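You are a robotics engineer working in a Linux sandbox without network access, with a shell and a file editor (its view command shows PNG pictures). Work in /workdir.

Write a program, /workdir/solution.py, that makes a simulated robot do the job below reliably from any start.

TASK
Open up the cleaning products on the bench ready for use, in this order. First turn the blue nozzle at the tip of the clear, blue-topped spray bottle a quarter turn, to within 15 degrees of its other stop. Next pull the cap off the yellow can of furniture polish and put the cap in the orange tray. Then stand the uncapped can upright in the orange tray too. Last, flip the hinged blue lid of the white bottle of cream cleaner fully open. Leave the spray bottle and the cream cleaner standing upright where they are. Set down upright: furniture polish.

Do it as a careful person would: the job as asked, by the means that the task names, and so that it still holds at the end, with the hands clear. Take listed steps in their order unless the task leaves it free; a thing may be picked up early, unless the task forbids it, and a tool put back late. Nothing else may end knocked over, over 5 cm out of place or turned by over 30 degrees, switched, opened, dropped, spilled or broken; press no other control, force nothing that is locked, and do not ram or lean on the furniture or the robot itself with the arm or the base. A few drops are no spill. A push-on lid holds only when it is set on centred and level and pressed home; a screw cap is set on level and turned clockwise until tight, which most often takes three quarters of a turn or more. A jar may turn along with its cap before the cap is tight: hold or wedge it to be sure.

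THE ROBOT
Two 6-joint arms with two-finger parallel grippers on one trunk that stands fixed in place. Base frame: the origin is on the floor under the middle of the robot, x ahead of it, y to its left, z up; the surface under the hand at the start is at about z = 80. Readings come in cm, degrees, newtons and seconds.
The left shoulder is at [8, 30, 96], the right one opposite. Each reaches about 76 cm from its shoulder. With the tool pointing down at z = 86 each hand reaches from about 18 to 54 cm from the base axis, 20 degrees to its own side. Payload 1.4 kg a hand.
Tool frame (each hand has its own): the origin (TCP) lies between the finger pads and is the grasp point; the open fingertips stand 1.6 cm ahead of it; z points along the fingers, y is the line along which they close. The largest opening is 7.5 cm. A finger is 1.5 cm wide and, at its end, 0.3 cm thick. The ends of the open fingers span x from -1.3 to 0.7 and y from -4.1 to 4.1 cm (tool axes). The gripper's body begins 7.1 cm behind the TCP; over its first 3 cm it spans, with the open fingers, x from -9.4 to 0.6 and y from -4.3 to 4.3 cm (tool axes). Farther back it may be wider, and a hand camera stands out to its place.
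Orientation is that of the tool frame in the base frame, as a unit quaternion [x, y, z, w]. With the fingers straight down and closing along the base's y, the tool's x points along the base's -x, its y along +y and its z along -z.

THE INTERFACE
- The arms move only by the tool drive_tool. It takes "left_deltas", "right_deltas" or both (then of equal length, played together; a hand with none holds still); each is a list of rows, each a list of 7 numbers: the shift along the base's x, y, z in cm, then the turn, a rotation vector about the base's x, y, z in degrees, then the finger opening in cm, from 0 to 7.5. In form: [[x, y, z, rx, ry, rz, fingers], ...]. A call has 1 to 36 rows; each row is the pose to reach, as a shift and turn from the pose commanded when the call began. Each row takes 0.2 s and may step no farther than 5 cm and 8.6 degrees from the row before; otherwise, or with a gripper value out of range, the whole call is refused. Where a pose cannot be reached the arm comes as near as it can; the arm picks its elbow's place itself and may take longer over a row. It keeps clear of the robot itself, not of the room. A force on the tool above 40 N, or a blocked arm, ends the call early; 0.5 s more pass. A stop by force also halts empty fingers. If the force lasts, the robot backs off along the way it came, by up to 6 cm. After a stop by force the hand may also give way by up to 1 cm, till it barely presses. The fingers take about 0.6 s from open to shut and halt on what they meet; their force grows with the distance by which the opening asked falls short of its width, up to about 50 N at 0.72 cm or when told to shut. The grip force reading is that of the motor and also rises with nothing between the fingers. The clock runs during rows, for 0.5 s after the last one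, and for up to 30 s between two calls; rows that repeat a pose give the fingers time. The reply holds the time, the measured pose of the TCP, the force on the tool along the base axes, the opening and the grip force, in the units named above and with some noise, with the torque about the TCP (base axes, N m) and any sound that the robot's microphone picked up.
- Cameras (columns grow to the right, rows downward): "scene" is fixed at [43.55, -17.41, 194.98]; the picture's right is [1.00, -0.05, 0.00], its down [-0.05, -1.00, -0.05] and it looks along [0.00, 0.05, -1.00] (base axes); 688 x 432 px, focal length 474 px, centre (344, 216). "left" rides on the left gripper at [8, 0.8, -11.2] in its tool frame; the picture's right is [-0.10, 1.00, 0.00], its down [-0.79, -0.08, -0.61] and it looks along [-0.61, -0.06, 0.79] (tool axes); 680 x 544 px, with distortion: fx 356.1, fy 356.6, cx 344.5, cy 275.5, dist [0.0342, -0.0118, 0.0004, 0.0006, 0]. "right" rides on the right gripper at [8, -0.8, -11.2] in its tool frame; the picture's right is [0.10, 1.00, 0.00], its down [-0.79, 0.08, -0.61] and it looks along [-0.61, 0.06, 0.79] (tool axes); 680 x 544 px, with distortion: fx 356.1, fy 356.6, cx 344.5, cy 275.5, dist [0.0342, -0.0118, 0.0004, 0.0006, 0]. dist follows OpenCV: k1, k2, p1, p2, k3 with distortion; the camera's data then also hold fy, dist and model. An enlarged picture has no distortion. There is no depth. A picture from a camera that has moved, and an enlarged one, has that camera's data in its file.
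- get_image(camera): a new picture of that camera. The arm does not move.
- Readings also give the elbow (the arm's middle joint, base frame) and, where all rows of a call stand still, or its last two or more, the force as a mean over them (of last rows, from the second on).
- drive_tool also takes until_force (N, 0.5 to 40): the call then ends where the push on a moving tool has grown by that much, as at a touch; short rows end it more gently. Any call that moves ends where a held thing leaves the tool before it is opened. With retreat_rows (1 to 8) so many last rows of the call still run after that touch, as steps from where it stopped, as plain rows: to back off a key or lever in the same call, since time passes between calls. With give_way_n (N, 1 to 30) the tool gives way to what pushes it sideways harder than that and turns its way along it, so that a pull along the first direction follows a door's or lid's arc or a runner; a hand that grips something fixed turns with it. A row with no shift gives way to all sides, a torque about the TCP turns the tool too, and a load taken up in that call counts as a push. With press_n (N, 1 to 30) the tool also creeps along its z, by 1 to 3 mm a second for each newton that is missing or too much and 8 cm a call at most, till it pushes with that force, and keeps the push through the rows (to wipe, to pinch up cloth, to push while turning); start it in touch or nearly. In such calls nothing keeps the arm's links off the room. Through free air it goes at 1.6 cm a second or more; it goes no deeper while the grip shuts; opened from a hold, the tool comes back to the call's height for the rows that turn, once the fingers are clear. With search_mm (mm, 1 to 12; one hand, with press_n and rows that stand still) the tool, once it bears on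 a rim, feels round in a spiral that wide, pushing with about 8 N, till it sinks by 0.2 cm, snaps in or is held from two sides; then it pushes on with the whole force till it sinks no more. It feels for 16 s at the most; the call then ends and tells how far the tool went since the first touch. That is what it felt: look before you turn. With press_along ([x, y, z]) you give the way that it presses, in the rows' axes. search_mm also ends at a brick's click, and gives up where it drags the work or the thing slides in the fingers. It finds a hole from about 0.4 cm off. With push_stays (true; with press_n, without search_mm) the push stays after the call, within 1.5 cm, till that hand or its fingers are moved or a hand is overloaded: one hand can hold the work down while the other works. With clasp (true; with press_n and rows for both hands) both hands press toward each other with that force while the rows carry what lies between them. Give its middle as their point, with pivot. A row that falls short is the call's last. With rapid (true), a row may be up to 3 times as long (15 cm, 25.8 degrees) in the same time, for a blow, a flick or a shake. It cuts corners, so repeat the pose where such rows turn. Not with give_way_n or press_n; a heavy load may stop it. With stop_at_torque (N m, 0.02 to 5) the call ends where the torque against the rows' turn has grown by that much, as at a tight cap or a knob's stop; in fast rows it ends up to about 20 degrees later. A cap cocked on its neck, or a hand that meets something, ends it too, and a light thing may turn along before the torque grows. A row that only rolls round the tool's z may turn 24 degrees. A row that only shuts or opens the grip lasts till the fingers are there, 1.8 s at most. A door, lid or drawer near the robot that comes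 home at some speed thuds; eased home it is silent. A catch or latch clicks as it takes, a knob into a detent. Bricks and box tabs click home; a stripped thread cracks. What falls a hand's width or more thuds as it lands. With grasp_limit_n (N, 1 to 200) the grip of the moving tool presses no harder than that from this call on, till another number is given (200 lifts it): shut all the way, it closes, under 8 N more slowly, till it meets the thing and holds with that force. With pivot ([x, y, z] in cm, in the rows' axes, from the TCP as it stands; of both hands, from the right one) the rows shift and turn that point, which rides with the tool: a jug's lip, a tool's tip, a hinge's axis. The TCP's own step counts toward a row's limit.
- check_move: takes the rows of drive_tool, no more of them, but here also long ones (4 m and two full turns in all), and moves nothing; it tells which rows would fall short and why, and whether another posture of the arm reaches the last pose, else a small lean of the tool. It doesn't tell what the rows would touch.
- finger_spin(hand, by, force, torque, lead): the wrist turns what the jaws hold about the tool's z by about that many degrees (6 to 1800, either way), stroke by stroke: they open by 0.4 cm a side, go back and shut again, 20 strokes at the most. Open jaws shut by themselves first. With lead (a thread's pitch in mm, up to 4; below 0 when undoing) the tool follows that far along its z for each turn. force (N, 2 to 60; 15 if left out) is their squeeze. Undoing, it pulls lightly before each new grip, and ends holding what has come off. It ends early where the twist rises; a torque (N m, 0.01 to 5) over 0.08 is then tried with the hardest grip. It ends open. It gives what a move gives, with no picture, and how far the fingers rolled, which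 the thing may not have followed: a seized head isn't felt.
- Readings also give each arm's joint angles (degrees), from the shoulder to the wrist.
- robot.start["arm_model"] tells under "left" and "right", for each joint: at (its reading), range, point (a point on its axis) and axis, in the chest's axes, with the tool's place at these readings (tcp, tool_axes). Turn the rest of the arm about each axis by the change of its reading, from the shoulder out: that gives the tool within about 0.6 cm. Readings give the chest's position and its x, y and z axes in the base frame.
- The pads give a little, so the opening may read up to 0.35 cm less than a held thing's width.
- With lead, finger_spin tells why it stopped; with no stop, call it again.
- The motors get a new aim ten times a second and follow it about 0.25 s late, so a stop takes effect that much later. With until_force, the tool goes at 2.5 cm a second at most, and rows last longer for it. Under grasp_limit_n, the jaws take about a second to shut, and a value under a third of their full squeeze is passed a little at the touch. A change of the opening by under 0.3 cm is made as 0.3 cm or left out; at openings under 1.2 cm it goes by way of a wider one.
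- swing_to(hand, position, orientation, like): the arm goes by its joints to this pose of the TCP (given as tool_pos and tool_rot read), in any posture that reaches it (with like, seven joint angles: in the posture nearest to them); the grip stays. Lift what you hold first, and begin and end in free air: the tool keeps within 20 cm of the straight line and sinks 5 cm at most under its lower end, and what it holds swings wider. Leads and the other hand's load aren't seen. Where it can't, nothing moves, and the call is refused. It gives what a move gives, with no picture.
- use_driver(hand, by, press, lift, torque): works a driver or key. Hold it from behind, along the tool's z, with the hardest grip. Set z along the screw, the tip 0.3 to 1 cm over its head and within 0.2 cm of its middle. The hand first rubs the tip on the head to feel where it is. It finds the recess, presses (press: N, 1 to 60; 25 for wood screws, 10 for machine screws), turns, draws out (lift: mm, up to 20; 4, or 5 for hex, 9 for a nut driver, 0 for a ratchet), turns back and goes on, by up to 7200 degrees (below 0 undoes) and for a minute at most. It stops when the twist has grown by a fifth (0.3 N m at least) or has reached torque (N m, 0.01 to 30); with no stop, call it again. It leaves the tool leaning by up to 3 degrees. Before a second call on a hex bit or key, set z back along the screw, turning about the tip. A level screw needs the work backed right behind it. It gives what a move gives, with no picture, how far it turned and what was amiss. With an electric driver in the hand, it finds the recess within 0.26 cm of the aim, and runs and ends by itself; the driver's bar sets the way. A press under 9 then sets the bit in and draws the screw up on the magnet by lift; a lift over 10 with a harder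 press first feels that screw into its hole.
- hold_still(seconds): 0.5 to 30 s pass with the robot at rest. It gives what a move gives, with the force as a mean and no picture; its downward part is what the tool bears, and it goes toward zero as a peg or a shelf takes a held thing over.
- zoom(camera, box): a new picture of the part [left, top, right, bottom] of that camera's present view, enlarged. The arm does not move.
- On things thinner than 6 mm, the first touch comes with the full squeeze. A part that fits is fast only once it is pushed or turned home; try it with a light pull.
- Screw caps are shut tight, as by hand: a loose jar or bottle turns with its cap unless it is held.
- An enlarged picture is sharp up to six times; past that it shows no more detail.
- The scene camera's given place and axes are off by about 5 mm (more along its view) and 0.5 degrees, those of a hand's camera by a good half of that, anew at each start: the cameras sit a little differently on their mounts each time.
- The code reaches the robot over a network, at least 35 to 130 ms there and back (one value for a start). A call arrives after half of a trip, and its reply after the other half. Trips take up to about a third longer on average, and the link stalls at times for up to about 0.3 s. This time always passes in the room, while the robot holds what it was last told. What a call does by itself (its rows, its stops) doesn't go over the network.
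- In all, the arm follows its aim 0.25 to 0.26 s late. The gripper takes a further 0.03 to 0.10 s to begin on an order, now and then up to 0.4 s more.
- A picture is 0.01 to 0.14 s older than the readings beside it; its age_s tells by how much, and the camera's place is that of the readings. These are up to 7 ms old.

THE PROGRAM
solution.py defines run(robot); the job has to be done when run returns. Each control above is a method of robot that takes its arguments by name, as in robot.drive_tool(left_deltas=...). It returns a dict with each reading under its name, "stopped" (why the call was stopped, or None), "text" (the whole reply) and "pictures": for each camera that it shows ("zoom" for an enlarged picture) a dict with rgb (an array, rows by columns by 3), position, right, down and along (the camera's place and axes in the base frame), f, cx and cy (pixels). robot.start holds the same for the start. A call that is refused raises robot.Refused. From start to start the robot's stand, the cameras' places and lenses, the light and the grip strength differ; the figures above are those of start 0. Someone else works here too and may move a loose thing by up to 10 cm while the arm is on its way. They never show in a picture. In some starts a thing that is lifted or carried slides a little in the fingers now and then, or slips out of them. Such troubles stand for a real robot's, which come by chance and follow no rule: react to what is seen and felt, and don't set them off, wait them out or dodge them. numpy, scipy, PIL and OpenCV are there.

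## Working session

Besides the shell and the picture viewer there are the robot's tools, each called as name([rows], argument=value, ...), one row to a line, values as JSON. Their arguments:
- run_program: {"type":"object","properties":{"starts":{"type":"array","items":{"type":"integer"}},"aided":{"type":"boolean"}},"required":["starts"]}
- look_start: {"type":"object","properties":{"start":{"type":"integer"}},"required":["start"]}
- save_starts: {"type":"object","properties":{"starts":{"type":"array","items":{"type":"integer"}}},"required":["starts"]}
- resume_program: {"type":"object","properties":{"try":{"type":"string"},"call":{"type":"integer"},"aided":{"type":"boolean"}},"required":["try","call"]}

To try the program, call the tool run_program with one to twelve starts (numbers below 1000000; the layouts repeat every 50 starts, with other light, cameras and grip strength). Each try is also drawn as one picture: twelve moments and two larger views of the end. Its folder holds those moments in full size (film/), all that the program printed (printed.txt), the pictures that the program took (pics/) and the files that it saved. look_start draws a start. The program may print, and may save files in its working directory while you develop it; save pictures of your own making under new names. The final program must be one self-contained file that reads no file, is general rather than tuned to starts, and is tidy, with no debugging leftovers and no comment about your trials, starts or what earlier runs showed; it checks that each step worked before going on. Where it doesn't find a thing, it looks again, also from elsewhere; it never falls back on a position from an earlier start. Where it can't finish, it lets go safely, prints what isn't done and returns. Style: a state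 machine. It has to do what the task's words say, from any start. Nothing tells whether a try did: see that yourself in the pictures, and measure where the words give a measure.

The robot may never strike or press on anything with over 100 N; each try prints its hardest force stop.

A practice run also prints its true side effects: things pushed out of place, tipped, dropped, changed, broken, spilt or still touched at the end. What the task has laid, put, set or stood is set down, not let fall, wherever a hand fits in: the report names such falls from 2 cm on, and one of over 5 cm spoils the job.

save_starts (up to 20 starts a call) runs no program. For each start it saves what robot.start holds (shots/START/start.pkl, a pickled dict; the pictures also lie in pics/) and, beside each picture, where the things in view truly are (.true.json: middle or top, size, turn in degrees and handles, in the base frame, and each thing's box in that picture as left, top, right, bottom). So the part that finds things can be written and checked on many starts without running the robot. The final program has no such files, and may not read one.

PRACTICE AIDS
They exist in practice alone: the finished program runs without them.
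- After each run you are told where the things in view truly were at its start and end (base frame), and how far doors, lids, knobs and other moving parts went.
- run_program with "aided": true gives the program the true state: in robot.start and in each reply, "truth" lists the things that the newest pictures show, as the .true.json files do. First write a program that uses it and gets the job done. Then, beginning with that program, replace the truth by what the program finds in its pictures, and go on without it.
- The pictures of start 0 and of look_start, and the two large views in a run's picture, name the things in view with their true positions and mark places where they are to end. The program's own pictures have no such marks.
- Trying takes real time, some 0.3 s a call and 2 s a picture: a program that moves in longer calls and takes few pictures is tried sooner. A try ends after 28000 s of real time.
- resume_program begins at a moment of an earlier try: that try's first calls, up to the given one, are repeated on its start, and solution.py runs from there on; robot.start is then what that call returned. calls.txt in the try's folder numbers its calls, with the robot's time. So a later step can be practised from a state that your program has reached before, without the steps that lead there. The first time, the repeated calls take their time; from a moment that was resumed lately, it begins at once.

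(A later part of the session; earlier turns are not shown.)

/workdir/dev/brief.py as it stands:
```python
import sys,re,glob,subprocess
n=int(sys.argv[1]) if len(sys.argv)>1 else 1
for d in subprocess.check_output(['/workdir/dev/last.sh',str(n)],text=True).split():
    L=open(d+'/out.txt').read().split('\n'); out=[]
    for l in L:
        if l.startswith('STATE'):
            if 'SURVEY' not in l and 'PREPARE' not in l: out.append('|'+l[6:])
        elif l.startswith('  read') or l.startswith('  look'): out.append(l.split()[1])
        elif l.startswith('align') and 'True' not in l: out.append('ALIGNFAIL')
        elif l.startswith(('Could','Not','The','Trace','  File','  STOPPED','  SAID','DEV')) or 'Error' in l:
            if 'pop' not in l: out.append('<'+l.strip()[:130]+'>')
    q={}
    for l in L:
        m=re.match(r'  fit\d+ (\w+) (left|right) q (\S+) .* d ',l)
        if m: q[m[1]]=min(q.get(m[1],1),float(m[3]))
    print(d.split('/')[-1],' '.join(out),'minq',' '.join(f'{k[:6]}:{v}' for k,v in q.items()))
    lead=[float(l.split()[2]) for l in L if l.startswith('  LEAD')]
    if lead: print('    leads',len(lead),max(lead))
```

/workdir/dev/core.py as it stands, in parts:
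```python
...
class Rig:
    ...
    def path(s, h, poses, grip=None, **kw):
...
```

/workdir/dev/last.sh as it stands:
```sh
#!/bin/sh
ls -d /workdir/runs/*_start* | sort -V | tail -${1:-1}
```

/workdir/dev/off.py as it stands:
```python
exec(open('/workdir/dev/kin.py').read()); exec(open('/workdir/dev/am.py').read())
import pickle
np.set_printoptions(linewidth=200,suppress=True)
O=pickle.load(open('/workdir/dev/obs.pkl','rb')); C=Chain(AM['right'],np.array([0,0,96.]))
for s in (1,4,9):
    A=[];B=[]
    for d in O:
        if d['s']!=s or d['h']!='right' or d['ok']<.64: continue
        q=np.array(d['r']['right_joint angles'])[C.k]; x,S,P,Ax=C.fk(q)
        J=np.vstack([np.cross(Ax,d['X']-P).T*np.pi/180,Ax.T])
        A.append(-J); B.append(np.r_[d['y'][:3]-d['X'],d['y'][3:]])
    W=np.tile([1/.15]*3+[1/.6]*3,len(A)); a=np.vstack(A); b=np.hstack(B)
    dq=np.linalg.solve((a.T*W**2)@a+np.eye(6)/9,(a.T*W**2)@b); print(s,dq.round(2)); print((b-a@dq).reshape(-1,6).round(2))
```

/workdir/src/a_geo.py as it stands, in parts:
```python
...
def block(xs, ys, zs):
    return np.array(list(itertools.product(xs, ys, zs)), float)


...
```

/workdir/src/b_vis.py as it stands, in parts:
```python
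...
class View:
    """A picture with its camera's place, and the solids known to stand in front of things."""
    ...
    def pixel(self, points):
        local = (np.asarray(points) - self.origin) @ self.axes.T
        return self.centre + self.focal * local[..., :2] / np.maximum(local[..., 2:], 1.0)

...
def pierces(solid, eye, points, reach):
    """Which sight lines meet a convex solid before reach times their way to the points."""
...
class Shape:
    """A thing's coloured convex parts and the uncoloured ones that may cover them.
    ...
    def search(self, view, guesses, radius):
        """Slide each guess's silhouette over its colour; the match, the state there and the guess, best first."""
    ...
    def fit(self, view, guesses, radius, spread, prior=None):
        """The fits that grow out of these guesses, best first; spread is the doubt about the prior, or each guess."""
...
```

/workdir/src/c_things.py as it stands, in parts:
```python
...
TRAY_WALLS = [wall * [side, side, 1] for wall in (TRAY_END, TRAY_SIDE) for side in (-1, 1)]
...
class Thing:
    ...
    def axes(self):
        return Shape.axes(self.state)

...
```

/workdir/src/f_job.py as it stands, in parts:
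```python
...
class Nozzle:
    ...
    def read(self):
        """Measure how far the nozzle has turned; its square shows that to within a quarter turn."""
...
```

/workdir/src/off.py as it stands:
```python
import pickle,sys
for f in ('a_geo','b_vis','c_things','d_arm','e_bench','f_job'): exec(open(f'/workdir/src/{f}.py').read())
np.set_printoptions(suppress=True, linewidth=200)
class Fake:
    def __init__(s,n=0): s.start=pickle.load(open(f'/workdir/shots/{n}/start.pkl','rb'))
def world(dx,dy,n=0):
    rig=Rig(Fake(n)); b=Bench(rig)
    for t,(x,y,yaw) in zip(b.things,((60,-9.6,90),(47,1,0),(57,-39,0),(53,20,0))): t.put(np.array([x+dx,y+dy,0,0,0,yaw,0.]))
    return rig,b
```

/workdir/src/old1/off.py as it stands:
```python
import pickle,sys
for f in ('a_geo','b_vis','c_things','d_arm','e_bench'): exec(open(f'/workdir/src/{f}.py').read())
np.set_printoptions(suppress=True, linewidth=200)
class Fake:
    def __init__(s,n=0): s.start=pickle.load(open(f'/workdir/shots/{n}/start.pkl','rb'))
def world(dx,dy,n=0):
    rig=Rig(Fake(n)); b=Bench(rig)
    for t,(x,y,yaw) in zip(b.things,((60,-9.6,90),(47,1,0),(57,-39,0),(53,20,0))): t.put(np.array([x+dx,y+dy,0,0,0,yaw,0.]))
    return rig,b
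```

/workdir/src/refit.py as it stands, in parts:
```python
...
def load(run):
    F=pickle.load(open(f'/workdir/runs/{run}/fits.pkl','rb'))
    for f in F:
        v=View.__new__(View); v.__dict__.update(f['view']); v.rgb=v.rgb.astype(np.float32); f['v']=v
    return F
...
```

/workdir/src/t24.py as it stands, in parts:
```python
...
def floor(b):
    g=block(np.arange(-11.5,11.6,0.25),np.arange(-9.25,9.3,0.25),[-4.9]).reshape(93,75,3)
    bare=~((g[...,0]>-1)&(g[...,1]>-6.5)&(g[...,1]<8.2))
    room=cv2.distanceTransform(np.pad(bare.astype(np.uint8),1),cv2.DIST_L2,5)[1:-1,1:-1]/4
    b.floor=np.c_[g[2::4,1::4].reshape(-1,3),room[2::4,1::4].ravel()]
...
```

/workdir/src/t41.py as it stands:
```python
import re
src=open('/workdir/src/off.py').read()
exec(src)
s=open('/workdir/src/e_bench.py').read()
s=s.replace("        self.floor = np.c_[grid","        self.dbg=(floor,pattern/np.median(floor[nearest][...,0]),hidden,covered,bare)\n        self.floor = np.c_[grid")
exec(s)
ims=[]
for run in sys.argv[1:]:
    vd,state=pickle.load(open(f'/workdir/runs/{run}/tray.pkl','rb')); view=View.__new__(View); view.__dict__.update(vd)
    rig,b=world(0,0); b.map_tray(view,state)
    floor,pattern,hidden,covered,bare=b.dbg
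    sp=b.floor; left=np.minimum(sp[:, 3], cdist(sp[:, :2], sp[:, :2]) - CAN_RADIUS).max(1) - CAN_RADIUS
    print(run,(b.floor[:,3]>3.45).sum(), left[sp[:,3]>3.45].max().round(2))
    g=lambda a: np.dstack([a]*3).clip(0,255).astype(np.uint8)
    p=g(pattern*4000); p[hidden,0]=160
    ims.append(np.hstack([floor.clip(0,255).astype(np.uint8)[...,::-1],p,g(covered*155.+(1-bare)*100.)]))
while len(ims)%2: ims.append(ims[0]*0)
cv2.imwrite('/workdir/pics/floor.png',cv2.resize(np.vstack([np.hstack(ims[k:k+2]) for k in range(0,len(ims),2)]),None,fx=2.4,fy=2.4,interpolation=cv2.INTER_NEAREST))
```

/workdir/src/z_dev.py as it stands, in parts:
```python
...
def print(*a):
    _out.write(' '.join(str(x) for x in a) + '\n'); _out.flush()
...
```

run_program(starts=[100059,100159,100219,100249,20609,30000,30003,30009], aided=true)

```text
start 100059: the program ran to its end; ended at 271 s after 241 calls; force stops 0; side effects: none; picture: runs/064_start100059/film.png
truly, at the start (base frame, cm): blue nozzle middle [55.0, 0.4, 106.4], turned to 0.0 degrees (shut 0.0, open 90.0); furniture polish can middle [42.0, 11.0, 89.7], turned -90.0 degrees; tray top [48.0, 30.0, 80.4], turned 0.0 degrees; cream cleaner flip lid middle [52.0, -29.0, 101.0], turned to -0.0 degrees (shut 0.0, open 150.0); plastic tray middle [48.0, 30.0, 82.6], turned 0.0 degrees; checked cloth middle [53.4, 31.0, 80.7], its own corners [[59.6, 37.7, 80.9], [59.2, 38.0, 81.0], [59.4, 36.2, 81.3], [58.9, 36.1, 81.3]], 26% lying open; cream cleaner middle [52.0, -29.0, 90.3], turned -90.0 degrees; lid middle [42.0, 11.0, 99.0], turned -90.0 degrees; blue-topped spray bottle middle [55.0, -5.0, 90.7], turned -90.0 degrees; blue trigger middle [55.0, 0.5, 102.8], turned to -0.0 degrees (shut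 0.0, open 30.0); spray head middle [55.0, -4.8, 94.1], turned -90.0 degrees; measuring jug middle [82.5, 25.0, 87.2], turned 110.0 degrees
truly, at the end (base frame, cm): blue nozzle middle [55.2, 0.5, 106.4], turned to 89.5 degrees (shut 0.0, open 90.0); furniture polish can middle [41.6, 25.8, 90.1], turned -90.0 degrees; tray top [48.0, 30.0, 80.4], turned 0.0 degrees; cream cleaner flip lid middle [55.9, -29.0, 101.4], turned to 150.0 degrees (shut 0.0, open 150.0); cream cleaner middle [52.0, -29.0, 90.3], turned -90.0 degrees; lid middle [42.5, 32.4, 83.0], turned -61.0 degrees; plastic tray middle [48.0, 30.0, 82.6], turned 0.0 degrees; checked cloth middle [53.4, 31.0, 80.7], its own corners [[59.6, 37.7, 80.9], [59.2, 38.0, 81.0], [59.4, 36.2, 81.3], [58.9, 36.1, 81.3]], 26% lying open; spray head middle [55.1, -4.6, 94.1], turned -92.0 degrees
truly, parts that move: blue nozzle turns from 0 (shut) to 90 (open) degrees: 0 at the start, 0 to 89.5 on the way, 89.5 at the end; cream cleaner flip lid turns from 0 (shut) to 150 (open) degrees: -0 at the start, -0 to 150 on the way, 150 at the end; blue trigger turns from 0 (shut) to 30 (open) degrees: -0 at the start, -0 to -0 on the way, -0 at the end

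start 100159: the program ran to its end; ended at 326 s after 305 calls; force stops 0; side effects: none; picture: runs/064_start100159/film.png
truly, at the start (base frame, cm): blue nozzle middle [55.0, 0.4, 106.4], turned to 0.0 degrees (shut 0.0, open 90.0); furniture polish can middle [42.0, 11.0, 89.7], turned -90.0 degrees; tray top [48.0, 30.0, 80.4], turned 0.0 degrees; cream cleaner flip lid middle [52.0, -29.0, 101.0], turned to -0.0 degrees (shut 0.0, open 150.0); plastic tray middle [48.0, 30.0, 82.6], turned 0.0 degrees; checked cloth middle [53.4, 31.0, 80.7], its own corners [[59.6, 37.7, 80.9], [59.2, 38.0, 81.0], [59.4, 36.2, 81.3], [58.9, 36.1, 81.3]], 26% lying open; cream cleaner middle [52.0, -29.0, 90.3], turned -90.0 degrees; lid middle [42.0, 11.0, 99.0], turned -90.0 degrees; blue-topped spray bottle middle [55.0, -5.0, 90.7], turned -90.0 degrees; blue trigger middle [55.0, 0.5, 102.8], turned to -0.0 degrees (shut 0.0, open 30.0); spray head middle [55.0, -4.8, 94.1], turned -90.0 degrees; measuring jug middle [82.5, 25.0, 87.2], turned 110.0 degrees
truly, at the end (base frame, cm): blue nozzle middle [55.5, 0.7, 106.4], turned to 90.0 degrees (shut 0.0, open 90.0); furniture polish can middle [42.5, -3.3, 89.7], turned -103.0 degrees; tray top [48.0, 30.0, 80.4], turned 0.0 degrees; cream cleaner flip lid middle [52.0, -29.0, 101.0], turned to -0.0 degrees (shut 0.0, open 150.0); cream cleaner middle [52.0, -29.0, 90.3], turned -90.0 degrees; plastic tray middle [48.0, 30.0, 82.6], turned 0.0 degrees; checked cloth middle [53.4, 31.0, 80.7], its own corners [[59.6, 37.7, 80.9], [59.2, 38.0, 81.0], [59.4, 36.2, 81.3], [58.9, 36.1, 81.3]], 26% lying open
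truly, parts that move: blue nozzle turns from 0 (shut) to 90 (open) degrees: 0 at the start, 0 to 90 on the way, 90 at the end; cream cleaner flip lid turns from 0 (shut) to 150 (open) degrees: -0 at the start, -0 to -0 on the way, -0 at the end; blue trigger turns from 0 (shut) to 30 (open) degrees: -0 at the start, -0 to -0 on the way, -0 at the end; left double base unit door turns from 0 (shut) to 108 (open) degrees: 0 at the start, 0 to 0 on the way, 0 at the end

start 100219: the program ran to its end; ended at 271 s after 247 calls; force stops 0; side effects: none; picture: runs/064_start100219/film.png
truly, at the start (base frame, cm): blue nozzle middle [55.0, 0.4, 106.4], turned to 0.0 degrees (shut 0.0, open 90.0); furniture polish can middle [42.0, 11.0, 89.7], turned -90.0 degrees; tray top [48.0, 30.0, 80.4], turned 0.0 degrees; cream cleaner flip lid middle [52.0, -29.0, 101.0], turned to -0.0 degrees (shut 0.0, open 150.0); plastic tray middle [48.0, 30.0, 82.6], turned 0.0 degrees; checked cloth middle [53.4, 31.0, 80.7], its own corners [[59.6, 37.7, 80.9], [59.2, 38.0, 81.0], [59.4, 36.2, 81.3], [58.9, 36.1, 81.3]], 26% lying open; cream cleaner middle [52.0, -29.0, 90.3], turned -90.0 degrees; lid middle [42.0, 11.0, 99.0], turned -90.0 degrees; blue-topped spray bottle middle [55.0, -5.0, 90.7], turned -90.0 degrees; blue trigger middle [55.0, 0.5, 102.8], turned to -0.0 degrees (shut 0.0, open 30.0); spray head middle [55.0, -4.8, 94.1], turned -90.0 degrees; measuring jug middle [82.5, 25.0, 87.2], turned 110.0 degrees
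truly, at the end (base frame, cm): blue nozzle middle [54.5, 0.4, 106.4], turned to 89.4 degrees (shut 0.0, open 90.0); furniture polish can middle [42.0, 26.3, 90.1], turned -90.0 degrees; tray top [48.5, 30.0, 80.4], turned 0.0 degrees; cream cleaner flip lid middle [55.8, -28.8, 101.4], turned to 150.0 degrees (shut 0.0, open 150.0); cream cleaner middle [51.9, -29.1, 90.3], turned -87.0 degrees; lid middle [42.8, 32.9, 83.0], turned -60.0 degrees; plastic tray middle [48.5, 30.0, 82.6], turned 0.0 degrees; checked cloth middle [53.9, 31.0, 80.7], its own corners [[60.1, 37.7, 81.0], [59.7, 38.0, 81.0], [59.9, 36.2, 81.3], [59.4, 36.1, 81.3]], 26% lying open
truly, parts that move: blue nozzle turns from 0 (shut) to 90 (open) degrees: 0 at the start, 0 to 89.4 on the way, 89.4 at the end; cream cleaner flip lid turns from 0 (shut) to 150 (open) degrees: -0 at the start, -0 to 150 on the way, 150 at the end; blue trigger turns from 0 (shut) to 30 (open) degrees: -0 at the start, -0 to -0 on the way, -0 at the end

start 100249: the program ran to its end; ended at 278 s after 236 calls; force stops 0; side effects: none; picture: runs/064_start100249/film.png
truly, at the start (base frame, cm): blue nozzle middle [55.0, 0.4, 106.4], turned to 0.0 degrees (shut 0.0, open 90.0); furniture polish can middle [42.0, 11.0, 89.7], turned -90.0 degrees; tray top [48.0, 30.0, 80.4], turned 0.0 degrees; cream cleaner flip lid middle [52.0, -29.0, 101.0], turned to -0.0 degrees (shut 0.0, open 150.0); plastic tray middle [48.0, 30.0, 82.6], turned 0.0 degrees; checked cloth middle [53.4, 31.0, 80.7], its own corners [[59.6, 37.7, 80.9], [59.2, 38.0, 81.0], [59.4, 36.2, 81.3], [58.9, 36.1, 81.3]], 26% lying open; cream cleaner middle [52.0, -29.0, 90.3], turned -90.0 degrees; lid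 middle [42.0, 11.0, 99.0], turned -90.0 degrees; blue-topped spray bottle middle [55.0, -5.0, 90.7], turned -90.0 degrees; blue trigger middle [55.0, 0.5, 102.8], turned to -0.0 degrees (shut 0.0, open 30.0); spray head middle [55.0, -4.8, 94.1], turned -90.0 degrees; measuring jug middle [82.5, 25.0, 87.2], turned 110.0 degrees
truly, at the end (base frame, cm): blue nozzle middle [55.1, 0.4, 106.4], turned to 87.7 degrees (shut 0.0, open 90.0); furniture polish can middle [42.5, 25.4, 90.1], turned -76.0 degrees; tray top [48.0, 30.0, 80.4], turned 0.0 degrees; cream cleaner flip lid middle [55.9, -29.0, 101.4], turned to 150.0 degrees (shut 0.0, open 150.0); cream cleaner middle [52.0, -29.0, 90.3], turned -90.0 degrees; lid middle [42.6, 32.1, 83.0], turned -45.0 degrees; plastic tray middle [48.0, 30.0, 82.6], turned 0.0 degrees; checked cloth middle [53.4, 31.0, 80.7], its own corners [[59.6, 37.7, 80.9], [59.2, 38.0, 81.0], [59.4, 36.2, 81.3], [58.9, 36.1, 81.3]], 26% lying open; spray head middle [55.1, -4.7, 94.1], turned -90.0 degrees
truly, parts that move: blue nozzle turns from 0 (shut) to 90 (open) degrees: 0 at the start, 0 to 87.7 on the way, 87.7 at the end; cream cleaner flip lid turns from 0 (shut) to 150 (open) degrees: -0 at the start, -0 to 150 on the way, 150 at the end; blue trigger turns from 0 (shut) to 30 (open) degrees: -0 at the start, -0 to -0 on the way, -0 at the end

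start 20609: the program ran to its end; ended at 294 s after 301 calls; force stops 0; side effects: none; picture: runs/064_start20609/film.png
truly, at the start (base frame, cm): blue nozzle middle [55.0, 0.4, 106.4], turned to 0.0 degrees (shut 0.0, open 90.0); furniture polish can middle [42.0, 11.0, 89.7], turned -90.0 degrees; tray top [48.0, 30.0, 80.4], turned 0.0 degrees; cream cleaner flip lid middle [52.0, -29.0, 101.0], turned to -0.0 degrees (shut 0.0, open 150.0); plastic tray middle [48.0, 30.0, 82.6], turned 0.0 degrees; checked cloth middle [53.4, 31.0, 80.7], its own corners [[59.6, 37.7, 80.9], [59.2, 38.0, 81.0], [59.4, 36.2, 81.3], [58.9, 36.1, 81.3]], 26% lying open; cream cleaner middle [52.0, -29.0, 90.3], turned -90.0 degrees; lid middle [42.0, 11.0, 99.0], turned -90.0 degrees; blue-topped spray bottle middle [55.0, -5.0, 90.7], turned -90.0 degrees; blue trigger middle [55.0, 0.5, 102.8], turned to -0.0 degrees (shut 0.0, open 30.0); spray head middle [55.0, -4.8, 94.1], turned -90.0 degrees; measuring jug middle [82.5, 25.0, 87.2], turned 110.0 degrees
truly, at the end (base frame, cm): blue nozzle middle [55.1, 0.6, 106.4], turned to 90.0 degrees (shut 0.0, open 90.0); furniture polish can middle [42.6, 25.4, 90.1], turned -89.0 degrees; tray top [48.4, 30.0, 80.4], turned 0.0 degrees; cream cleaner flip lid middle [55.9, -29.0, 101.4], turned to 149.0 degrees (shut 0.0, open 150.0); cream cleaner middle [52.0, -29.0, 90.3], turned -90.0 degrees; lid middle [42.5, 32.1, 83.0], turned -64.0 degrees; plastic tray middle [48.4, 30.0, 82.6], turned 0.0 degrees; checked cloth middle [53.8, 31.0, 80.7], its own corners [[60.0, 37.7, 80.9], [59.6, 38.0, 81.0], [59.9, 36.2, 81.3], [59.4, 36.1, 81.3]], 26% lying open
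truly, parts that move: blue nozzle turns from 0 (shut) to 90 (open) degrees: 0 at the start, 0 to 90 on the way, 90 at the end; cream cleaner flip lid turns from 0 (shut) to 150 (open) degrees: -0 at the start, -0 to 149 on the way, 149 at the end; blue trigger turns from 0 (shut) to 30 (open) degrees: -0 at the start, -0 to -0 on the way, -0 at the end

start 30000: the program ran to its end; ended at 255 s after 243 calls; force stops 0; side effects: none; picture: runs/064_start30000/film.png
truly, at the start (base frame, cm): blue nozzle middle [60.0, -9.6, 106.4], turned to 0.0 degrees (shut 0.0, open 90.0); furniture polish can middle [47.0, 1.0, 89.7], turned -90.0 degrees; tray top [53.0, 20.0, 80.4], turned 0.0 degrees; cream cleaner flip lid middle [57.0, -39.0, 101.0], turned to -0.0 degrees (shut 0.0, open 150.0); plastic tray middle [53.0, 20.0, 82.6], turned 0.0 degrees; cream cleaner middle [57.0, -39.0, 90.3], turned -90.0 degrees; checked cloth middle [58.4, 21.0, 80.7], its own corners [[64.6, 27.7, 80.9], [64.2, 28.0, 81.0], [64.4, 26.2, 81.3], [63.9, 26.1, 81.3]], 26% lying open; blue-topped spray bottle middle [60.0, -15.0, 90.7], turned -90.0 degrees; spray head middle [60.0, -14.8, 94.1], turned -90.0 degrees; lid middle [47.0, 1.0, 99.0], turned -90.0 degrees; blue trigger middle [60.0, -9.5, 102.8], turned to -0.0 degrees (shut 0.0, open 30.0); top drawer middle [64.0, 37.0, 68.6], slid to 0.0 (shut 0.0, open 47.5); second drawer middle [64.0, 37.0, 56.4], slid to 0.0 (shut 0.0, open 47.5); sponge middle [84.0, -31.0, 81.6]
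truly, at the end (base frame, cm): blue nozzle middle [60.0, -9.6, 106.4], turned to 0.0 degrees (shut 0.0, open 90.0); furniture polish can middle [47.4, 15.7, 90.1], turned -88.0 degrees; tray top [53.0, 20.0, 80.4], turned 0.0 degrees; cream cleaner flip lid middle [57.0, -39.0, 101.0], turned to -0.0 degrees (shut 0.0, open 150.0); cream cleaner middle [57.0, -39.0, 90.3], turned -90.0 degrees; lid middle [46.9, 22.8, 83.0], turned -75.0 degrees; spray head middle [60.0, -14.8, 94.1], turned -90.0 degrees; blue trigger middle [60.0, -9.5, 102.8], turned to -0.0 degrees (shut 0.0, open 30.0); blue-topped spray bottle middle [60.0, -15.0, 90.7], turned -90.0 degrees; plastic tray middle [53.0, 20.0, 82.6], turned 0.0 degrees
truly, parts that move: blue nozzle turns from 0 (shut) to 90 (open) degrees: 0 at the start, 0 to 0 on the way, 0 at the end; cream cleaner flip lid turns from 0 (shut) to 150 (open) degrees: -0 at the start, -0 to -0 on the way, -0 at the end; blue trigger turns from 0 (shut) to 30 (open) degrees: -0 at the start, -0 to -0 on the way, -0 at the end; top drawer slides from 0 (shut) to 475 (open) mm: 0 at the start, 0 to 0 on the way, 0 at the end; second drawer slides from 0 (shut) to 475 (open) mm: 0 at the start, 0 to 0 on the way, 0 at the end

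start 30003: the program ran to its end; ended at 240 s after 241 calls; force stops 0; side effects: none; picture: runs/064_start30003/film.png
truly, at the start (base frame, cm): blue nozzle middle [65.0, -4.6, 106.4], turned to 0.0 degrees (shut 0.0, open 90.0); furniture polish can middle [52.0, 6.0, 89.7], turned -90.0 degrees; tray top [58.0, 25.0, 80.4], turned 0.0 degrees; cream cleaner flip lid middle [62.0, -34.0, 101.0], turned to -0.0 degrees (shut 0.0, open 150.0); plastic tray middle [58.0, 25.0, 82.6], turned 0.0 degrees; cream cleaner middle [62.0, -34.0, 90.3], turned -90.0 degrees; checked cloth middle [63.4, 26.0, 80.7], its own corners [[69.6, 32.7, 80.9], [69.2, 33.0, 81.0], [69.4, 31.2, 81.3], [68.9, 31.1, 81.3]], 26% lying open; lid middle [52.0, 6.0, 99.0], turned -90.0 degrees; blue-topped spray bottle middle [65.0, -10.0, 90.7], turned -90.0 degrees; spray head middle [65.0, -9.8, 94.1], turned -90.0 degrees; top drawer middle [69.0, 42.0, 68.6], slid to 0.0 (shut 0.0, open 47.5); blue trigger middle [65.0, -4.5, 102.8], turned to -0.0 degrees (shut 0.0, open 30.0)
truly, at the end (base frame, cm): blue nozzle middle [65.0, -4.6, 106.4], turned to 0.0 degrees (shut 0.0, open 90.0); furniture polish can middle [52.2, 20.7, 90.1], turned -90.0 degrees; tray top [58.0, 25.0, 80.4], turned 0.0 degrees; cream cleaner flip lid middle [62.0, -34.0, 101.0], turned to -0.0 degrees (shut 0.0, open 150.0); cream cleaner middle [62.0, -34.0, 90.3], turned -90.0 degrees; lid middle [51.7, 28.0, 83.0], turned -80.0 degrees
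truly, parts that move: blue nozzle turns from 0 (shut) to 90 (open) degrees: 0 at the start, 0 to 0 on the way, 0 at the end; cream cleaner flip lid turns from 0 (shut) to 150 (open) degrees: -0 at the start, -0 to -0 on the way, -0 at the end; top drawer slides from 0 (shut) to 475 (open) mm: 0 at the start, 0 to 0 on the way, 0 at the end; blue trigger turns from 0 (shut) to 30 (open) degrees: -0 at the start, -0 to -0 on the way, -0 at the end; second drawer slides from 0 (shut) to 475 (open) mm: 0 at the start, 0 to 0 on the way, 0 at the end

start 30009: the program ran to its end; ended at 331 s after 283 calls; force stops 0; side effects: none; picture: runs/064_start30009/film.png
truly, at the start (base frame, cm): blue nozzle middle [55.0, 0.4, 106.4], turned to 0.0 degrees (shut 0.0, open 90.0); furniture polish can middle [42.0, 11.0, 89.7], turned -90.0 degrees; tray top [48.0, 30.0, 80.4], turned 0.0 degrees; cream cleaner flip lid middle [52.0, -29.0, 101.0], turned to -0.0 degrees (shut 0.0, open 150.0); plastic tray middle [48.0, 30.0, 82.6], turned 0.0 degrees; checked cloth middle [53.4, 31.0, 80.7], its own corners [[59.6, 37.7, 80.9], [59.2, 38.0, 81.0], [59.4, 36.2, 81.3], [58.9, 36.1, 81.3]], 26% lying open; cream cleaner middle [52.0, -29.0, 90.3], turned -90.0 degrees; lid middle [42.0, 11.0, 99.0], turned -90.0 degrees; blue-topped spray bottle middle [55.0, -5.0, 90.7], turned -90.0 degrees; blue trigger middle [55.0, 0.5, 102.8], turned to -0.0 degrees (shut 0.0, open 30.0); spray head middle [55.0, -4.8, 94.1], turned -90.0 degrees; measuring jug middle [82.5, 25.0, 87.2], turned 110.0 degrees
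truly, at the end (base frame, cm): blue nozzle middle [55.0, 0.4, 106.4], turned to 0.0 degrees (shut 0.0, open 90.0); furniture polish can middle [40.2, 26.4, 90.1], turned -93.0 degrees; tray top [48.0, 30.0, 80.4], turned 0.0 degrees; cream cleaner flip lid middle [52.0, -29.0, 101.0], turned to -0.0 degrees (shut 0.0, open 150.0); cream cleaner middle [52.0, -29.0, 90.3], turned -90.0 degrees; lid middle [42.7, 33.1, 83.0], turned -60.0 degrees; plastic tray middle [48.0, 30.0, 82.6], turned 0.0 degrees; checked cloth middle [53.4, 31.0, 80.7], its own corners [[59.6, 37.7, 80.9], [59.2, 38.0, 81.0], [59.4, 36.2, 81.3], [58.9, 36.1, 81.3]], 26% lying open
truly, parts that move: blue nozzle turns from 0 (shut) to 90 (open) degrees: 0 at the start, 0 to 0 on the way, 0 at the end; cream cleaner flip lid turns from 0 (shut) to 150 (open) degrees: -0 at the start, -0 to -0 on the way, -0 at the end; blue trigger turns from 0 (shut) to 30 (open) degrees: -0 at the start, -0 to -0 on the way, -0 at the end
```

```bash
cd /workdir; python3 dev/brief.py 8; sed -n '/STATE UNCAP/,$p' runs/064_start100159/out.txt | cut -c1-190 | head -70
```

```text
064_start20609 <DEV mode 0 /workdir/runs/064_start20609> |NOZZLE -0.1(0.0) 45.1(45.2) 89.7(90.0) |UNCAP |STOW_CAP |STOW_CAN |LID 32.1 150.4 <Could not look the bench over: the cap moved.> |RECOVER minq SPRAY:0.86 CAPPED:0.64 CAP:0.73 OPEN_C:0.6 FLIP_T:0.81
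064_start30000 <DEV mode 30 /workdir/runs/064_start30000> |UNCAP |STOW_CAP <DEV worst left over 0.6245553203367589> |STOW_CAN <Could not stand the can upright in the tray: the right hand has no room to set the can down.> |UNLOAD |STOW_CAN <Could not stand the can upright in the tray: there is no room for the can beside its cap.> |STOW_CAP |STOW_CAN minq CAPPED:0.71 CAP:0.66 OPEN_C:0.62
064_start30003 <DEV mode 30 /workdir/runs/064_start30003> |UNCAP |STOW_CAP <DEV worst left over 0.624555320336758> |STOW_CAN <Could not stand the can upright in the tray: the right hand has no room to set the can down.> |UNLOAD |STOW_CAN <Could not stand the can upright in the tray: there is no room for the can beside its cap.> |STOW_CAP |STOW_CAN minq CAPPED:0.74 CAP:0.58 OPEN_C:0.57
    leads 1 3.0
064_start30009 <DEV mode 30 /workdir/runs/064_start30009> |UNCAP |STOW_CAP <DEV worst left over 0.6245553203367589> |STOW_CAN <Could not stand the can upright in the tray: the right hand has no room to set the can down.> |UNLOAD |STOW_CAN <Could not stand the can upright in the tray: there is no room for the can beside its cap.> |STOW_CAP |STOW_CAN minq CAPPED:0.72 CAP:0.53 OPEN_C:0.57
064_start100059 <DEV mode 100 /workdir/runs/064_start100059> |NOZZLE -0.2(0.0) 44.7(45.1) 89.4(89.5) |UNCAP |STOW_CAP |STOW_CAN |LID 32.2 150.8 minq SPRAY:0.89 CAPPED:0.65 CAP:0.82 OPEN_C:0.59 FLIP_T:0.8
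064_start100159 <DEV mode 100 /workdir/runs/064_start100159> |NOZZLE -0.3(0.0) 45.1(45.2) 90.1(90.0) |UNCAP |STOW_CAP <Could not put the cap in the tray: the left hand has no room to set the cap down.> |UNLOAD |STOW_CAP <Could not put the cap in the tray: no hand can take the cap there.> |MAKE_ROOM |STOW_CAP <Could not put the cap in the tray: no hand can take the cap there.> |RECOVER |STOW_CAP <Could not put the cap in the tray: no hand can take the cap there.> |RECOVER |STOW_CAP <Could not put the cap in the tray: no hand can take the cap there.> |RECOVER |STOW_CAP <Could not put the cap in the tray: no hand can take the cap there.> |RECOVER |STOW_CAP <Could not put the cap in the tray: no hand can take the cap there.> |RECOVER |STOW_CAP <Could not put the cap in the tray: no hand can take the cap there.> |RECOVER |GIVE_UP |RECOVER |UNLOAD |RECOVER |UNLOAD <Not done: put the cap in the tray.> <Not done: stand the can upright in the tray.> <Not done: flip the cream cleaner's lid open.> minq SPRAY:0.84 CAPPED:0.65 CAP:0.83 OPEN_C:0.62
064_start100219 <DEV mode 100 /workdir/runs/064_start100219> |NOZZLE -0.0(0.0) 45.3(45.2) 89.6(89.4) |UNCAP |STOW_CAP |STOW_CAN |LID 29.6 150.5 minq SPRAY:0.92 CAPPED:0.72 CAP:0.76 OPEN_C:0.58 FLIP_T:0.81
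064_start100249 <DEV mode 100 /workdir/runs/064_start100249> |NOZZLE -0.0(0.0) 43.9(44.2) 87.6(87.7) |UNCAP |STOW_CAP |STOW_CAN |LID 33.8 150.1 minq SPRAY:0.92 CAPPED:0.74 CAP:0.63 OPEN_C:0.57 FLIP_T:0.82
STATE UNCAP
   T
  plan_pull [75, -35]
  fit21 CAPPED_CAN left q 0.89 [42.24 12.38 97.59  1.41  0.03 -0.02  0.  ] d [ 0.03 -0.35 -1.41  1.41  0.03 -0.02  0.  ]
     cal [-0.7  0.6 -2.4  0.9 -0.7  3.2] [-0.7  1.2] -> [42.46 12.44 98.7   0.4  -0.71  0.93  0.  ]
  fit22 CAPPED_CAN right q 0.80 [41.64 12.35 99.58  0.54 -0.11  0.    0.  ] d [-0.82 -0.09  0.89  0.54 -0.11  0.    0.  ]
     cal [-0.1  0.5  0.6  4.1  1.1 -4.2] [1.6 1.8] -> [42.08 12.65 99.46  0.48  0.27 -0.63  0.  ]
  settle 1 [ 0.08 -0.06  0.07]
  fit23 CAPPED_CAN right q 0.69 [42.04 12.51 99.48  0.34  0.41 -0.04  0.  ] d [-0.04 -0.13  0.02  0.34  0.41 -0.04  0.  ]
     cal [-0.2  0.7  0.5  4.1  1.1 -4.3] [1.5 1.9] -> [42.06 12.55 99.45  0.31  0.33 -0.04  0.  ]
  settle 1 [ 0.11 -0.03  0.1 ]
  fit24 CAPPED_CAN right q 0.65 [42.02 12.53 99.42  0.35  0.47 -0.04  0.  ] d [-0.04 -0.02 -0.03  0.35  0.47 -0.04  0.  ]
     cal [-0.3  0.7  0.5  4.1  1.  -4.4] [1.5 1.9] -> [42.03 12.54 99.42  0.33  0.38 -0.01  0.  ]
  settle 1 [-0.02  0.06  0.02]
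  fit25 CAPPED_CAN left q 0.89 [42.43 12.48 98.72  0.79 -0.24 -0.    0.  ] d [ 0.4  -0.06 -0.28  0.79 -0.24 -0.    0.  ]
     cal [-0.7  0.7 -2.5  0.7 -0.7  3.5] [-0.9  1.3] -> [42.4  12.46 98.83  0.54 -0.35  0.24  0.  ]
  settle 1 [0.02 0.15 0.05]
  fit26 CAPPED_CAN left q 0.85 [42.55 12.39 99.04  0.54 -0.38  0.01  0.  ] d [ 0.15 -0.07  0.2   0.54 -0.38  0.01  0.  ]
     cal [-0.6  0.5 -2.   0.2 -0.7  3.8] [-1.   1.3] -> [42.53 12.39 98.99  0.27 -0.49  0.13  0.  ]
  settle 1 [-0.05  0.01  0.01]
  fit27 CAPPED_CAN left q 0.80 [42.56 12.33 99.15  0.41 -0.15 -0.03  0.  ] d [ 0.04 -0.07  0.16  0.41 -0.15 -0.03  0.  ]
     cal [-0.6  0.5 -1.8 -0.3 -0.8  4. ] [-1.   1.4] -> [42.53 12.33 99.11  0.18 -0.25  0.03  0.  ]
  settle 1 [ 0.   -0.13 -0.  ]
  PULL 4 dz 8.78 F [-2.1, 0.6, -5.2] [0.8, 0.8, 2.8] lead [2.82, 2.67] M [-0.18, 0.02, 0.0] w 5.52 34.6
  SAID ['heard: pop']
  PULL 5 dz 9.56 F [0.2, 0.6, -1.9] [2.0, 0.9, 2.4] lead [2.41, 3.56] M [0.15, 0.1, 0.02] w 5.52 34.5
  PULL 6 dz 11.30 F [-0.7, -0.6, -2.1] [0.3, -0.5, 4.4] lead [1.43, 4.42] M [0.02, 0.04, 0.03] w 5.52 33.9
STATE SURVEY
   T can=[42.0, 11.0, 89.8]/0 cap=[42.4, 10.7, 106.1]/3
  fit28 SPRAY scene q 0.91 [ 56.08   1.71 106.33  -0.07  -0.13  85.16  90.08]
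  fit29 FLIP_TOP scene q 0.94 [ 52.49 -28.27 101.15   0.01  -0.02  -1.53   0.  ]
  fit30 TRAY scene q 0.62 [48.91 31.35 85.14 -0.03 -0.14 -0.04  0.  ]
STATE STOW_CAP
   T
  fit31 CAP left q 0.89 [ 42.91  12.07 106.31  -0.44  -2.82   0.99   0.  ] d [ 0.07 -0.08  0.1   0.52 -0.14  0.99  0.  ]
  check_hold [ 42.9  12.1 106.3  -0.4  -2.8   0.    0. ]
   T
  plan_landing None
Could not put the cap in the tray: the left hand has no room to set the cap down.
STATE UNLOAD
   T
  fit32 CAP left q 0.90 [ 42.91  12.07 106.31  -0.39  -2.79   1.05   0.  ] d [-0.    0.    0.    0.05  0.03  1.05  0.  ]
  check_hold [ 42.9  12.1 106.3  -0.4  -2.8   0.    0. ]
   T
  plan_landing (array([54., 12., 80.]), np.float64(-80.09458723466244))
  settle 3 [-0.02  0.02 -0.23]
  fit33 CAP left q 0.90 [53.94 12.03 89.57 -3.74  1.66  0.34  0.  ] d [-0.01  0.08 -0.01 -0.05  0.29  0.34  0.  ]
  check_hold [53.9 12.  89.6 -3.7  1.7  0.   0. ]
   T cap=[53.5, 10.8, 89.3]/4 tray=[86.0, 1.0, 82.6]/0
  settle 1 [-0.1  -0.07  0.27]
  fit34 CAP left q 0.83 [53.93 11.93 84.36 -0.67 -0.27 -0.06  0.  ] d [ 0.03  0.01 -0.01 -0.35 -0.28 -0.06  0.  ]
  check_hold [53.9 11.9 84.4 -0.7 -0.3  0.   0. ]
   T cap=[53.5, 10.9, 84.2]/0
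  release 
   T cap=[53.7, 10.9, 82.6]/0
  sinkage 0.3
  fit35 OPEN_CAN right q 0.66 [42.05 12.44 99.38  0.75  0.36 -0.    0.  ] d [-0.07 -0.09 -0.02  0.29 -0.12 -0.    0.  ]
  check_hold [42.1 12.4 99.4  0.8  0.4 -0.   0. ]
   T tray=[48.0, 30.0, 82.6]/0
  release 
   T can=[42.0, 11.0, 89.7]/0
  fit36 OPEN_CAN scene q 0.55 [42.49 12.41 98.51  0.76  0.41  0.    0.  ]
  fit37 OPEN_CAN scene q 0.47 [58.03  2.73 99.76  0.    0.01 -0.    0.  ]
  fit38 OPEN_CAN scene q 0.45 [ 54.67   7.43  82.74  87.22 -11.41  -0.     0.  ]
  fit39 OPEN_CAN scene q 0.45 [ 39.42  10.65  83.    13.26 -85.68  -0.     0.  ]
  fit40 OPEN_CAN scene q 0.39 [45.43  9.16 98.42  0.01  0.    0.    0.  ]
  fit41 OPEN_CAN scene q 0.47 [ 42.07  22.02  82.81 -58.89  69.02  -0.     0.  ]
  fit42 OPEN_CAN scene q 0.54 [42.44 12.48 98.42  0.77  0.4   0.    0.  ]
  fit43 OPEN_CAN scene q 0.47 [57.99  3.88 98.86  0.03 -0.02  0.    0.  ]
  fit44 OPEN_CAN scene q 0.48 [ 53.16  16.73  82.72 -90.22 -20.43  -0.     0.  ]
```

```bash
cd /workdir; grep -E "floor" runs/064_start100159/out.txt; cd src; python3 t41.py 064_start{100159,100059,100219,100249,20609}; cd ..; python3 - <<'E'
import cv2,numpy as np
a=cv2.imread('pics/floor.png'); b=cv2.imread('runs/064_start100159/fit30.jpg')
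import glob,re
L=[l for l in open('runs/064_start100159/out.txt') if 'TRAY' in l]; print(''.join(L[:6]))
k=int(re.search(r'fit(\d+)',L[0])[1]); c=cv2.imread(f'runs/064_start100159/fit{k:02d}.jpg')
t=np.hstack([c,b]); t=cv2.resize(t,(a.shape[1],int(t.shape[0]*a.shape[1]/t.shape[1])))
cv2.imwrite('pics/floor.png',np.vstack([t,a]))
E
```

```text
floor scene max room 3.5 n>3.45 1
    floor ...............####
    floor ............#######
    floor .........##########
    floor ......#############
    floor ...################
    floor ###################
    floor ###################
    floor ###################
    floor ###################
    floor ###################
    floor ###################
    floor ###################
064_start100159 1 -0.95
064_start100059 43 1.9
064_start100219 41 1.9
064_start100249 44 1.9
064_start20609 55 2.65
  fit4 TRAY scene q 0.71 [48.92 31.35 85.16 -0.04 -0.14 -0.03  0.  ]
  fit20 TRAY scene q 0.72 [48.92 31.32 85.17 -0.04 -0.14 -0.05  0.  ]
  fit30 TRAY scene q 0.62 [48.91 31.35 85.14 -0.03 -0.14 -0.04  0.  ]
  fit58 TRAY scene q 0.73 [48.93 31.3  85.19 -0.05 -0.13 -0.03  0.  ]
  fit85 TRAY scene q 0.69 [48.94 31.26 85.24 -0.05 -0.16 -0.1   0.  ]
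  fit90 TRAY scene q 0.69 [48.94 31.26 85.23 -0.05 -0.16 -0.1   0.  ]
```

View /workdir/pics/floor.png

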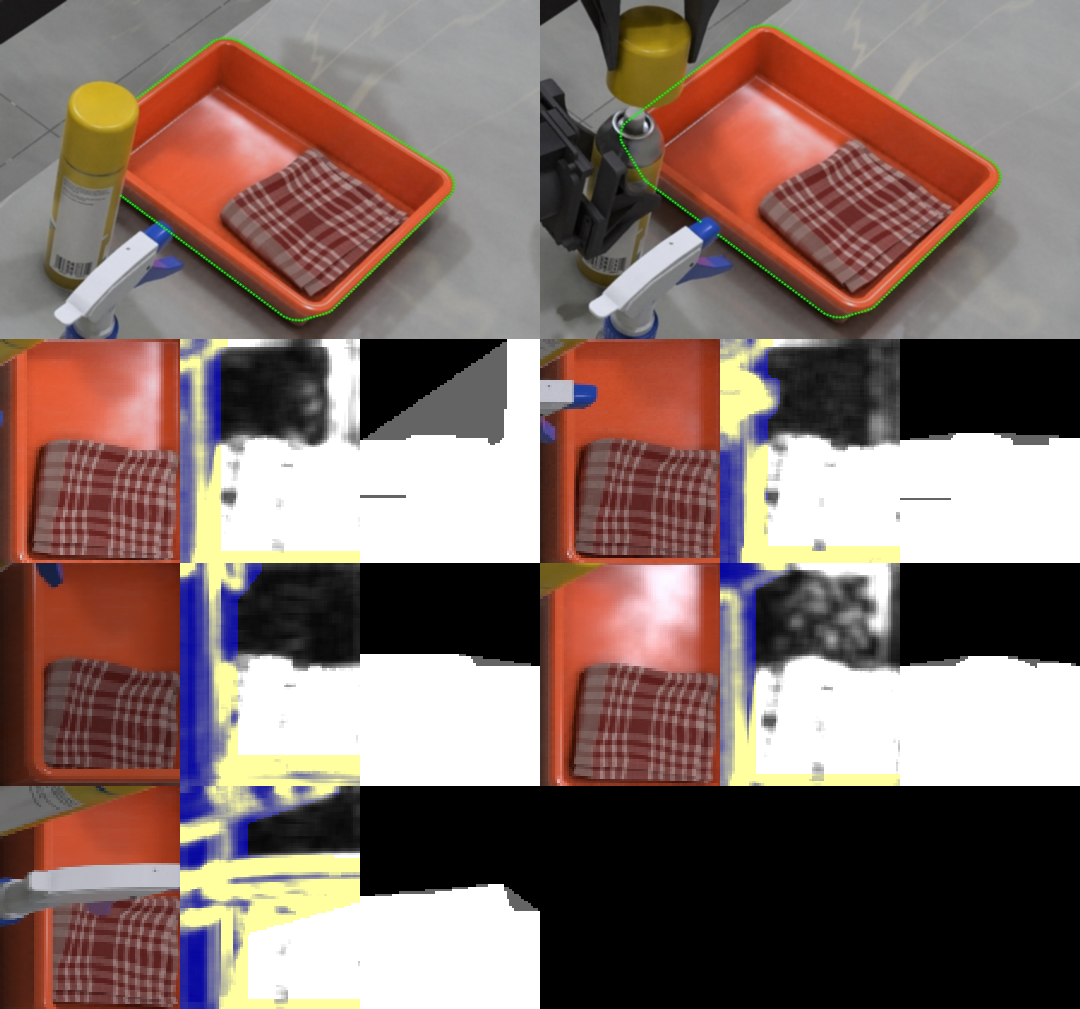

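```bash
cd /workdir/src; cat > t42.py <<'E'
exec(open('/workdir/src/off.py').read())
import glob,os
out={}
for d in sorted(glob.glob('/workdir/runs/0*'))[::-1]:
    s=d.split('start')[1]
    if s in out and not d.endswith('060_start20609'): continue
    try:
        if os.path.exists(d+'/tray.pkl'):
            vd,state=pickle.load(open(d+'/tray.pkl','rb'))
        elif os.path.exists(d+'/fits.pkl'):
            F=[f for f in pickle.load(open(d+'/fits.pkl','rb')) if f['name']=='TRAY' and f['out'][1]>0.6]
            if not F: continue
            vd,state=F[0]['view'],F[0]['out'][0]
        else: continue
    except Exception as e: continue
    vd=dict(vd); vd['rgb']=vd['rgb'].astype(np.float16); vd.setdefault('screens',[])
    out[s+('h' if d.endswith('060_start20609') else '')]=(vd,state)
pickle.dump(out,open('/workdir/dev/trays.pkl','wb')); print(len(out))
E
python3 t42.py
cat > t43.py <<'E'
exec(open('/workdir/src/off.py').read())
T=pickle.load(open('/workdir/dev/trays.pkl','rb'))
grid = block(np.arange(-11.5, 11.6, 0.25), np.arange(-9.25, 9.3, 0.25), [-4.9]).reshape(93, 75, 3)
res={}
for s,(vd,state) in T.items():
    view=View.__new__(View); view.__dict__.update(vd); view.rgb=view.rgb.astype(np.float32)
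    if abs(state[5])>20: continue
    points, *walls = [part @ Shape.axes(state).T + state[:3] for part in (grid.reshape(-1, 3), *TRAY_WALLS)]
    pixels = view.pixel(points).astype(np.float32)
    hidden = ((pixels < 0) | (pixels > view.size)).any(1)
    for solid in view.screens + walls: hidden |= pierces(solid, view.origin, points, 1)
    hidden = cv2.dilate(hidden.reshape(93, 75).astype(np.uint8), np.ones((7, 7))) > 0
    floor = cv2.remap(view.rgb, pixels.reshape(93, 75, 2) - 0.5, None, cv2.INTER_LINEAR)
    tex=cv2.blur(np.abs(floor-cv2.GaussianBlur(floor,(0,0),2)),(5,5))
    tex1=cv2.blur(np.abs(floor-cv2.GaussianBlur(floor,(0,0),1)),(5,5))
    loc=cv2.GaussianBlur(floor[...,0],(0,0),3)+5
    med=np.median(floor[~hidden][:,0])
    for name,p in dict(green=tex[...,1]/med,red=tex[...,0]/med,gloc=tex[...,1]/loc,rloc=tex[...,0]/loc,g1loc=tex1[...,1]/loc,minloc=tex.min(2)/loc).items():
        for k in (13,19):
            o=cv2.morphologyEx((p*~hidden).astype(np.float32),cv2.MORPH_OPEN,np.ones((k,k)),borderType=cv2.BORDER_CONSTANT,borderValue=0)
            cl=(grid[...,0]>1.5)&(grid[...,0]<9)&(np.abs(grid[...,1]-1)<5.5)&~hidden
            res.setdefault((name,k),[]).append((o[grid[...,0]<-3.5].max(),np.percentile(o[cl],25),s))
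for key,v in res.items():
    b=sorted(v,key=lambda a:-a[0])[:3]; c=sorted(v,key=lambda a:a[1])[:3]
    print(key,'bare',[(round(float(a[0]),4),a[2]) for a in b],'cloth',[(round(float(a[1]),4),a[2]) for a in c],'med %.4f'%np.median([a[1] for a in v]))
E
python3 t43.py
```

```text
64
('green', 13) bare [(0.0463, '100159'), (0.0189, '100249'), (0.0171, '100059')] cloth [(0.0706, '618'), (0.0717, '20609'), (0.0722, '20831')] med 0.0816
('green', 19) bare [(0.0124, '100249'), (0.011, '618'), (0.0107, '1525')] cloth [(0.0391, '20831'), (0.0398, '6020'), (0.0398, '2160')] med 0.0492
('red', 13) bare [(0.0169, '100159'), (0.0127, '9002'), (0.0123, '1843')] cloth [(0.0491, '618'), (0.0492, '2160'), (0.0493, '6020')] med 0.0565
('red', 19) bare [(0.0071, '664'), (0.007, '100249'), (0.0065, '1313')] cloth [(0.0283, '20831'), (0.0292, '2160'), (0.0296, '6020')] med 0.0349
('gloc', 13) bare [(0.0336, '100159'), (0.0152, '100249'), (0.014, '100059')] cloth [(0.0845, '20609'), (0.0934, '734'), (0.0981, '100059')] med 0.1097
('gloc', 19) bare [(0.008, '1525'), (0.0078, '100249'), (0.0077, '2160')] cloth [(0.0622, '612'), (0.0644, '702'), (0.0647, '728')] med 0.0703
('rloc', 13) bare [(0.0137, '100159'), (0.0104, '9002'), (0.0101, '734')] cloth [(0.0628, '20609'), (0.0654, '734'), (0.0673, '30000')] med 0.0767
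('rloc', 19) bare [(0.0054, '1313'), (0.0049, '781'), (0.0048, '100249')] cloth [(0.0444, '612'), (0.0469, '10003'), (0.0471, '630')] med 0.0504
('g1loc', 13) bare [(0.0109, '100159'), (0.0065, '100249'), (0.0052, '100059')] cloth [(0.0503, '20609'), (0.0533, '734'), (0.0552, '100059')] med 0.0657
('g1loc', 19) bare [(0.0036, '20831'), (0.0036, '100159'), (0.0036, '359')] cloth [(0.0202, '100219'), (0.0234, '100059'), (0.0237, '747')] med 0.0304
('minloc', 13) bare [(0.0137, '100159'), (0.0077, '100249'), (0.0068, '6020')] cloth [(0.0628, '20609'), (0.0654, '734'), (0.0673, '30000')] med 0.0752
('minloc', 19) bare [(0.0048, '100249'), (0.0044, '664'), (0.0042, '359')] cloth [(0.0444, '612'), (0.0469, '10003'), (0.0471, '630')] med 0.0504
```

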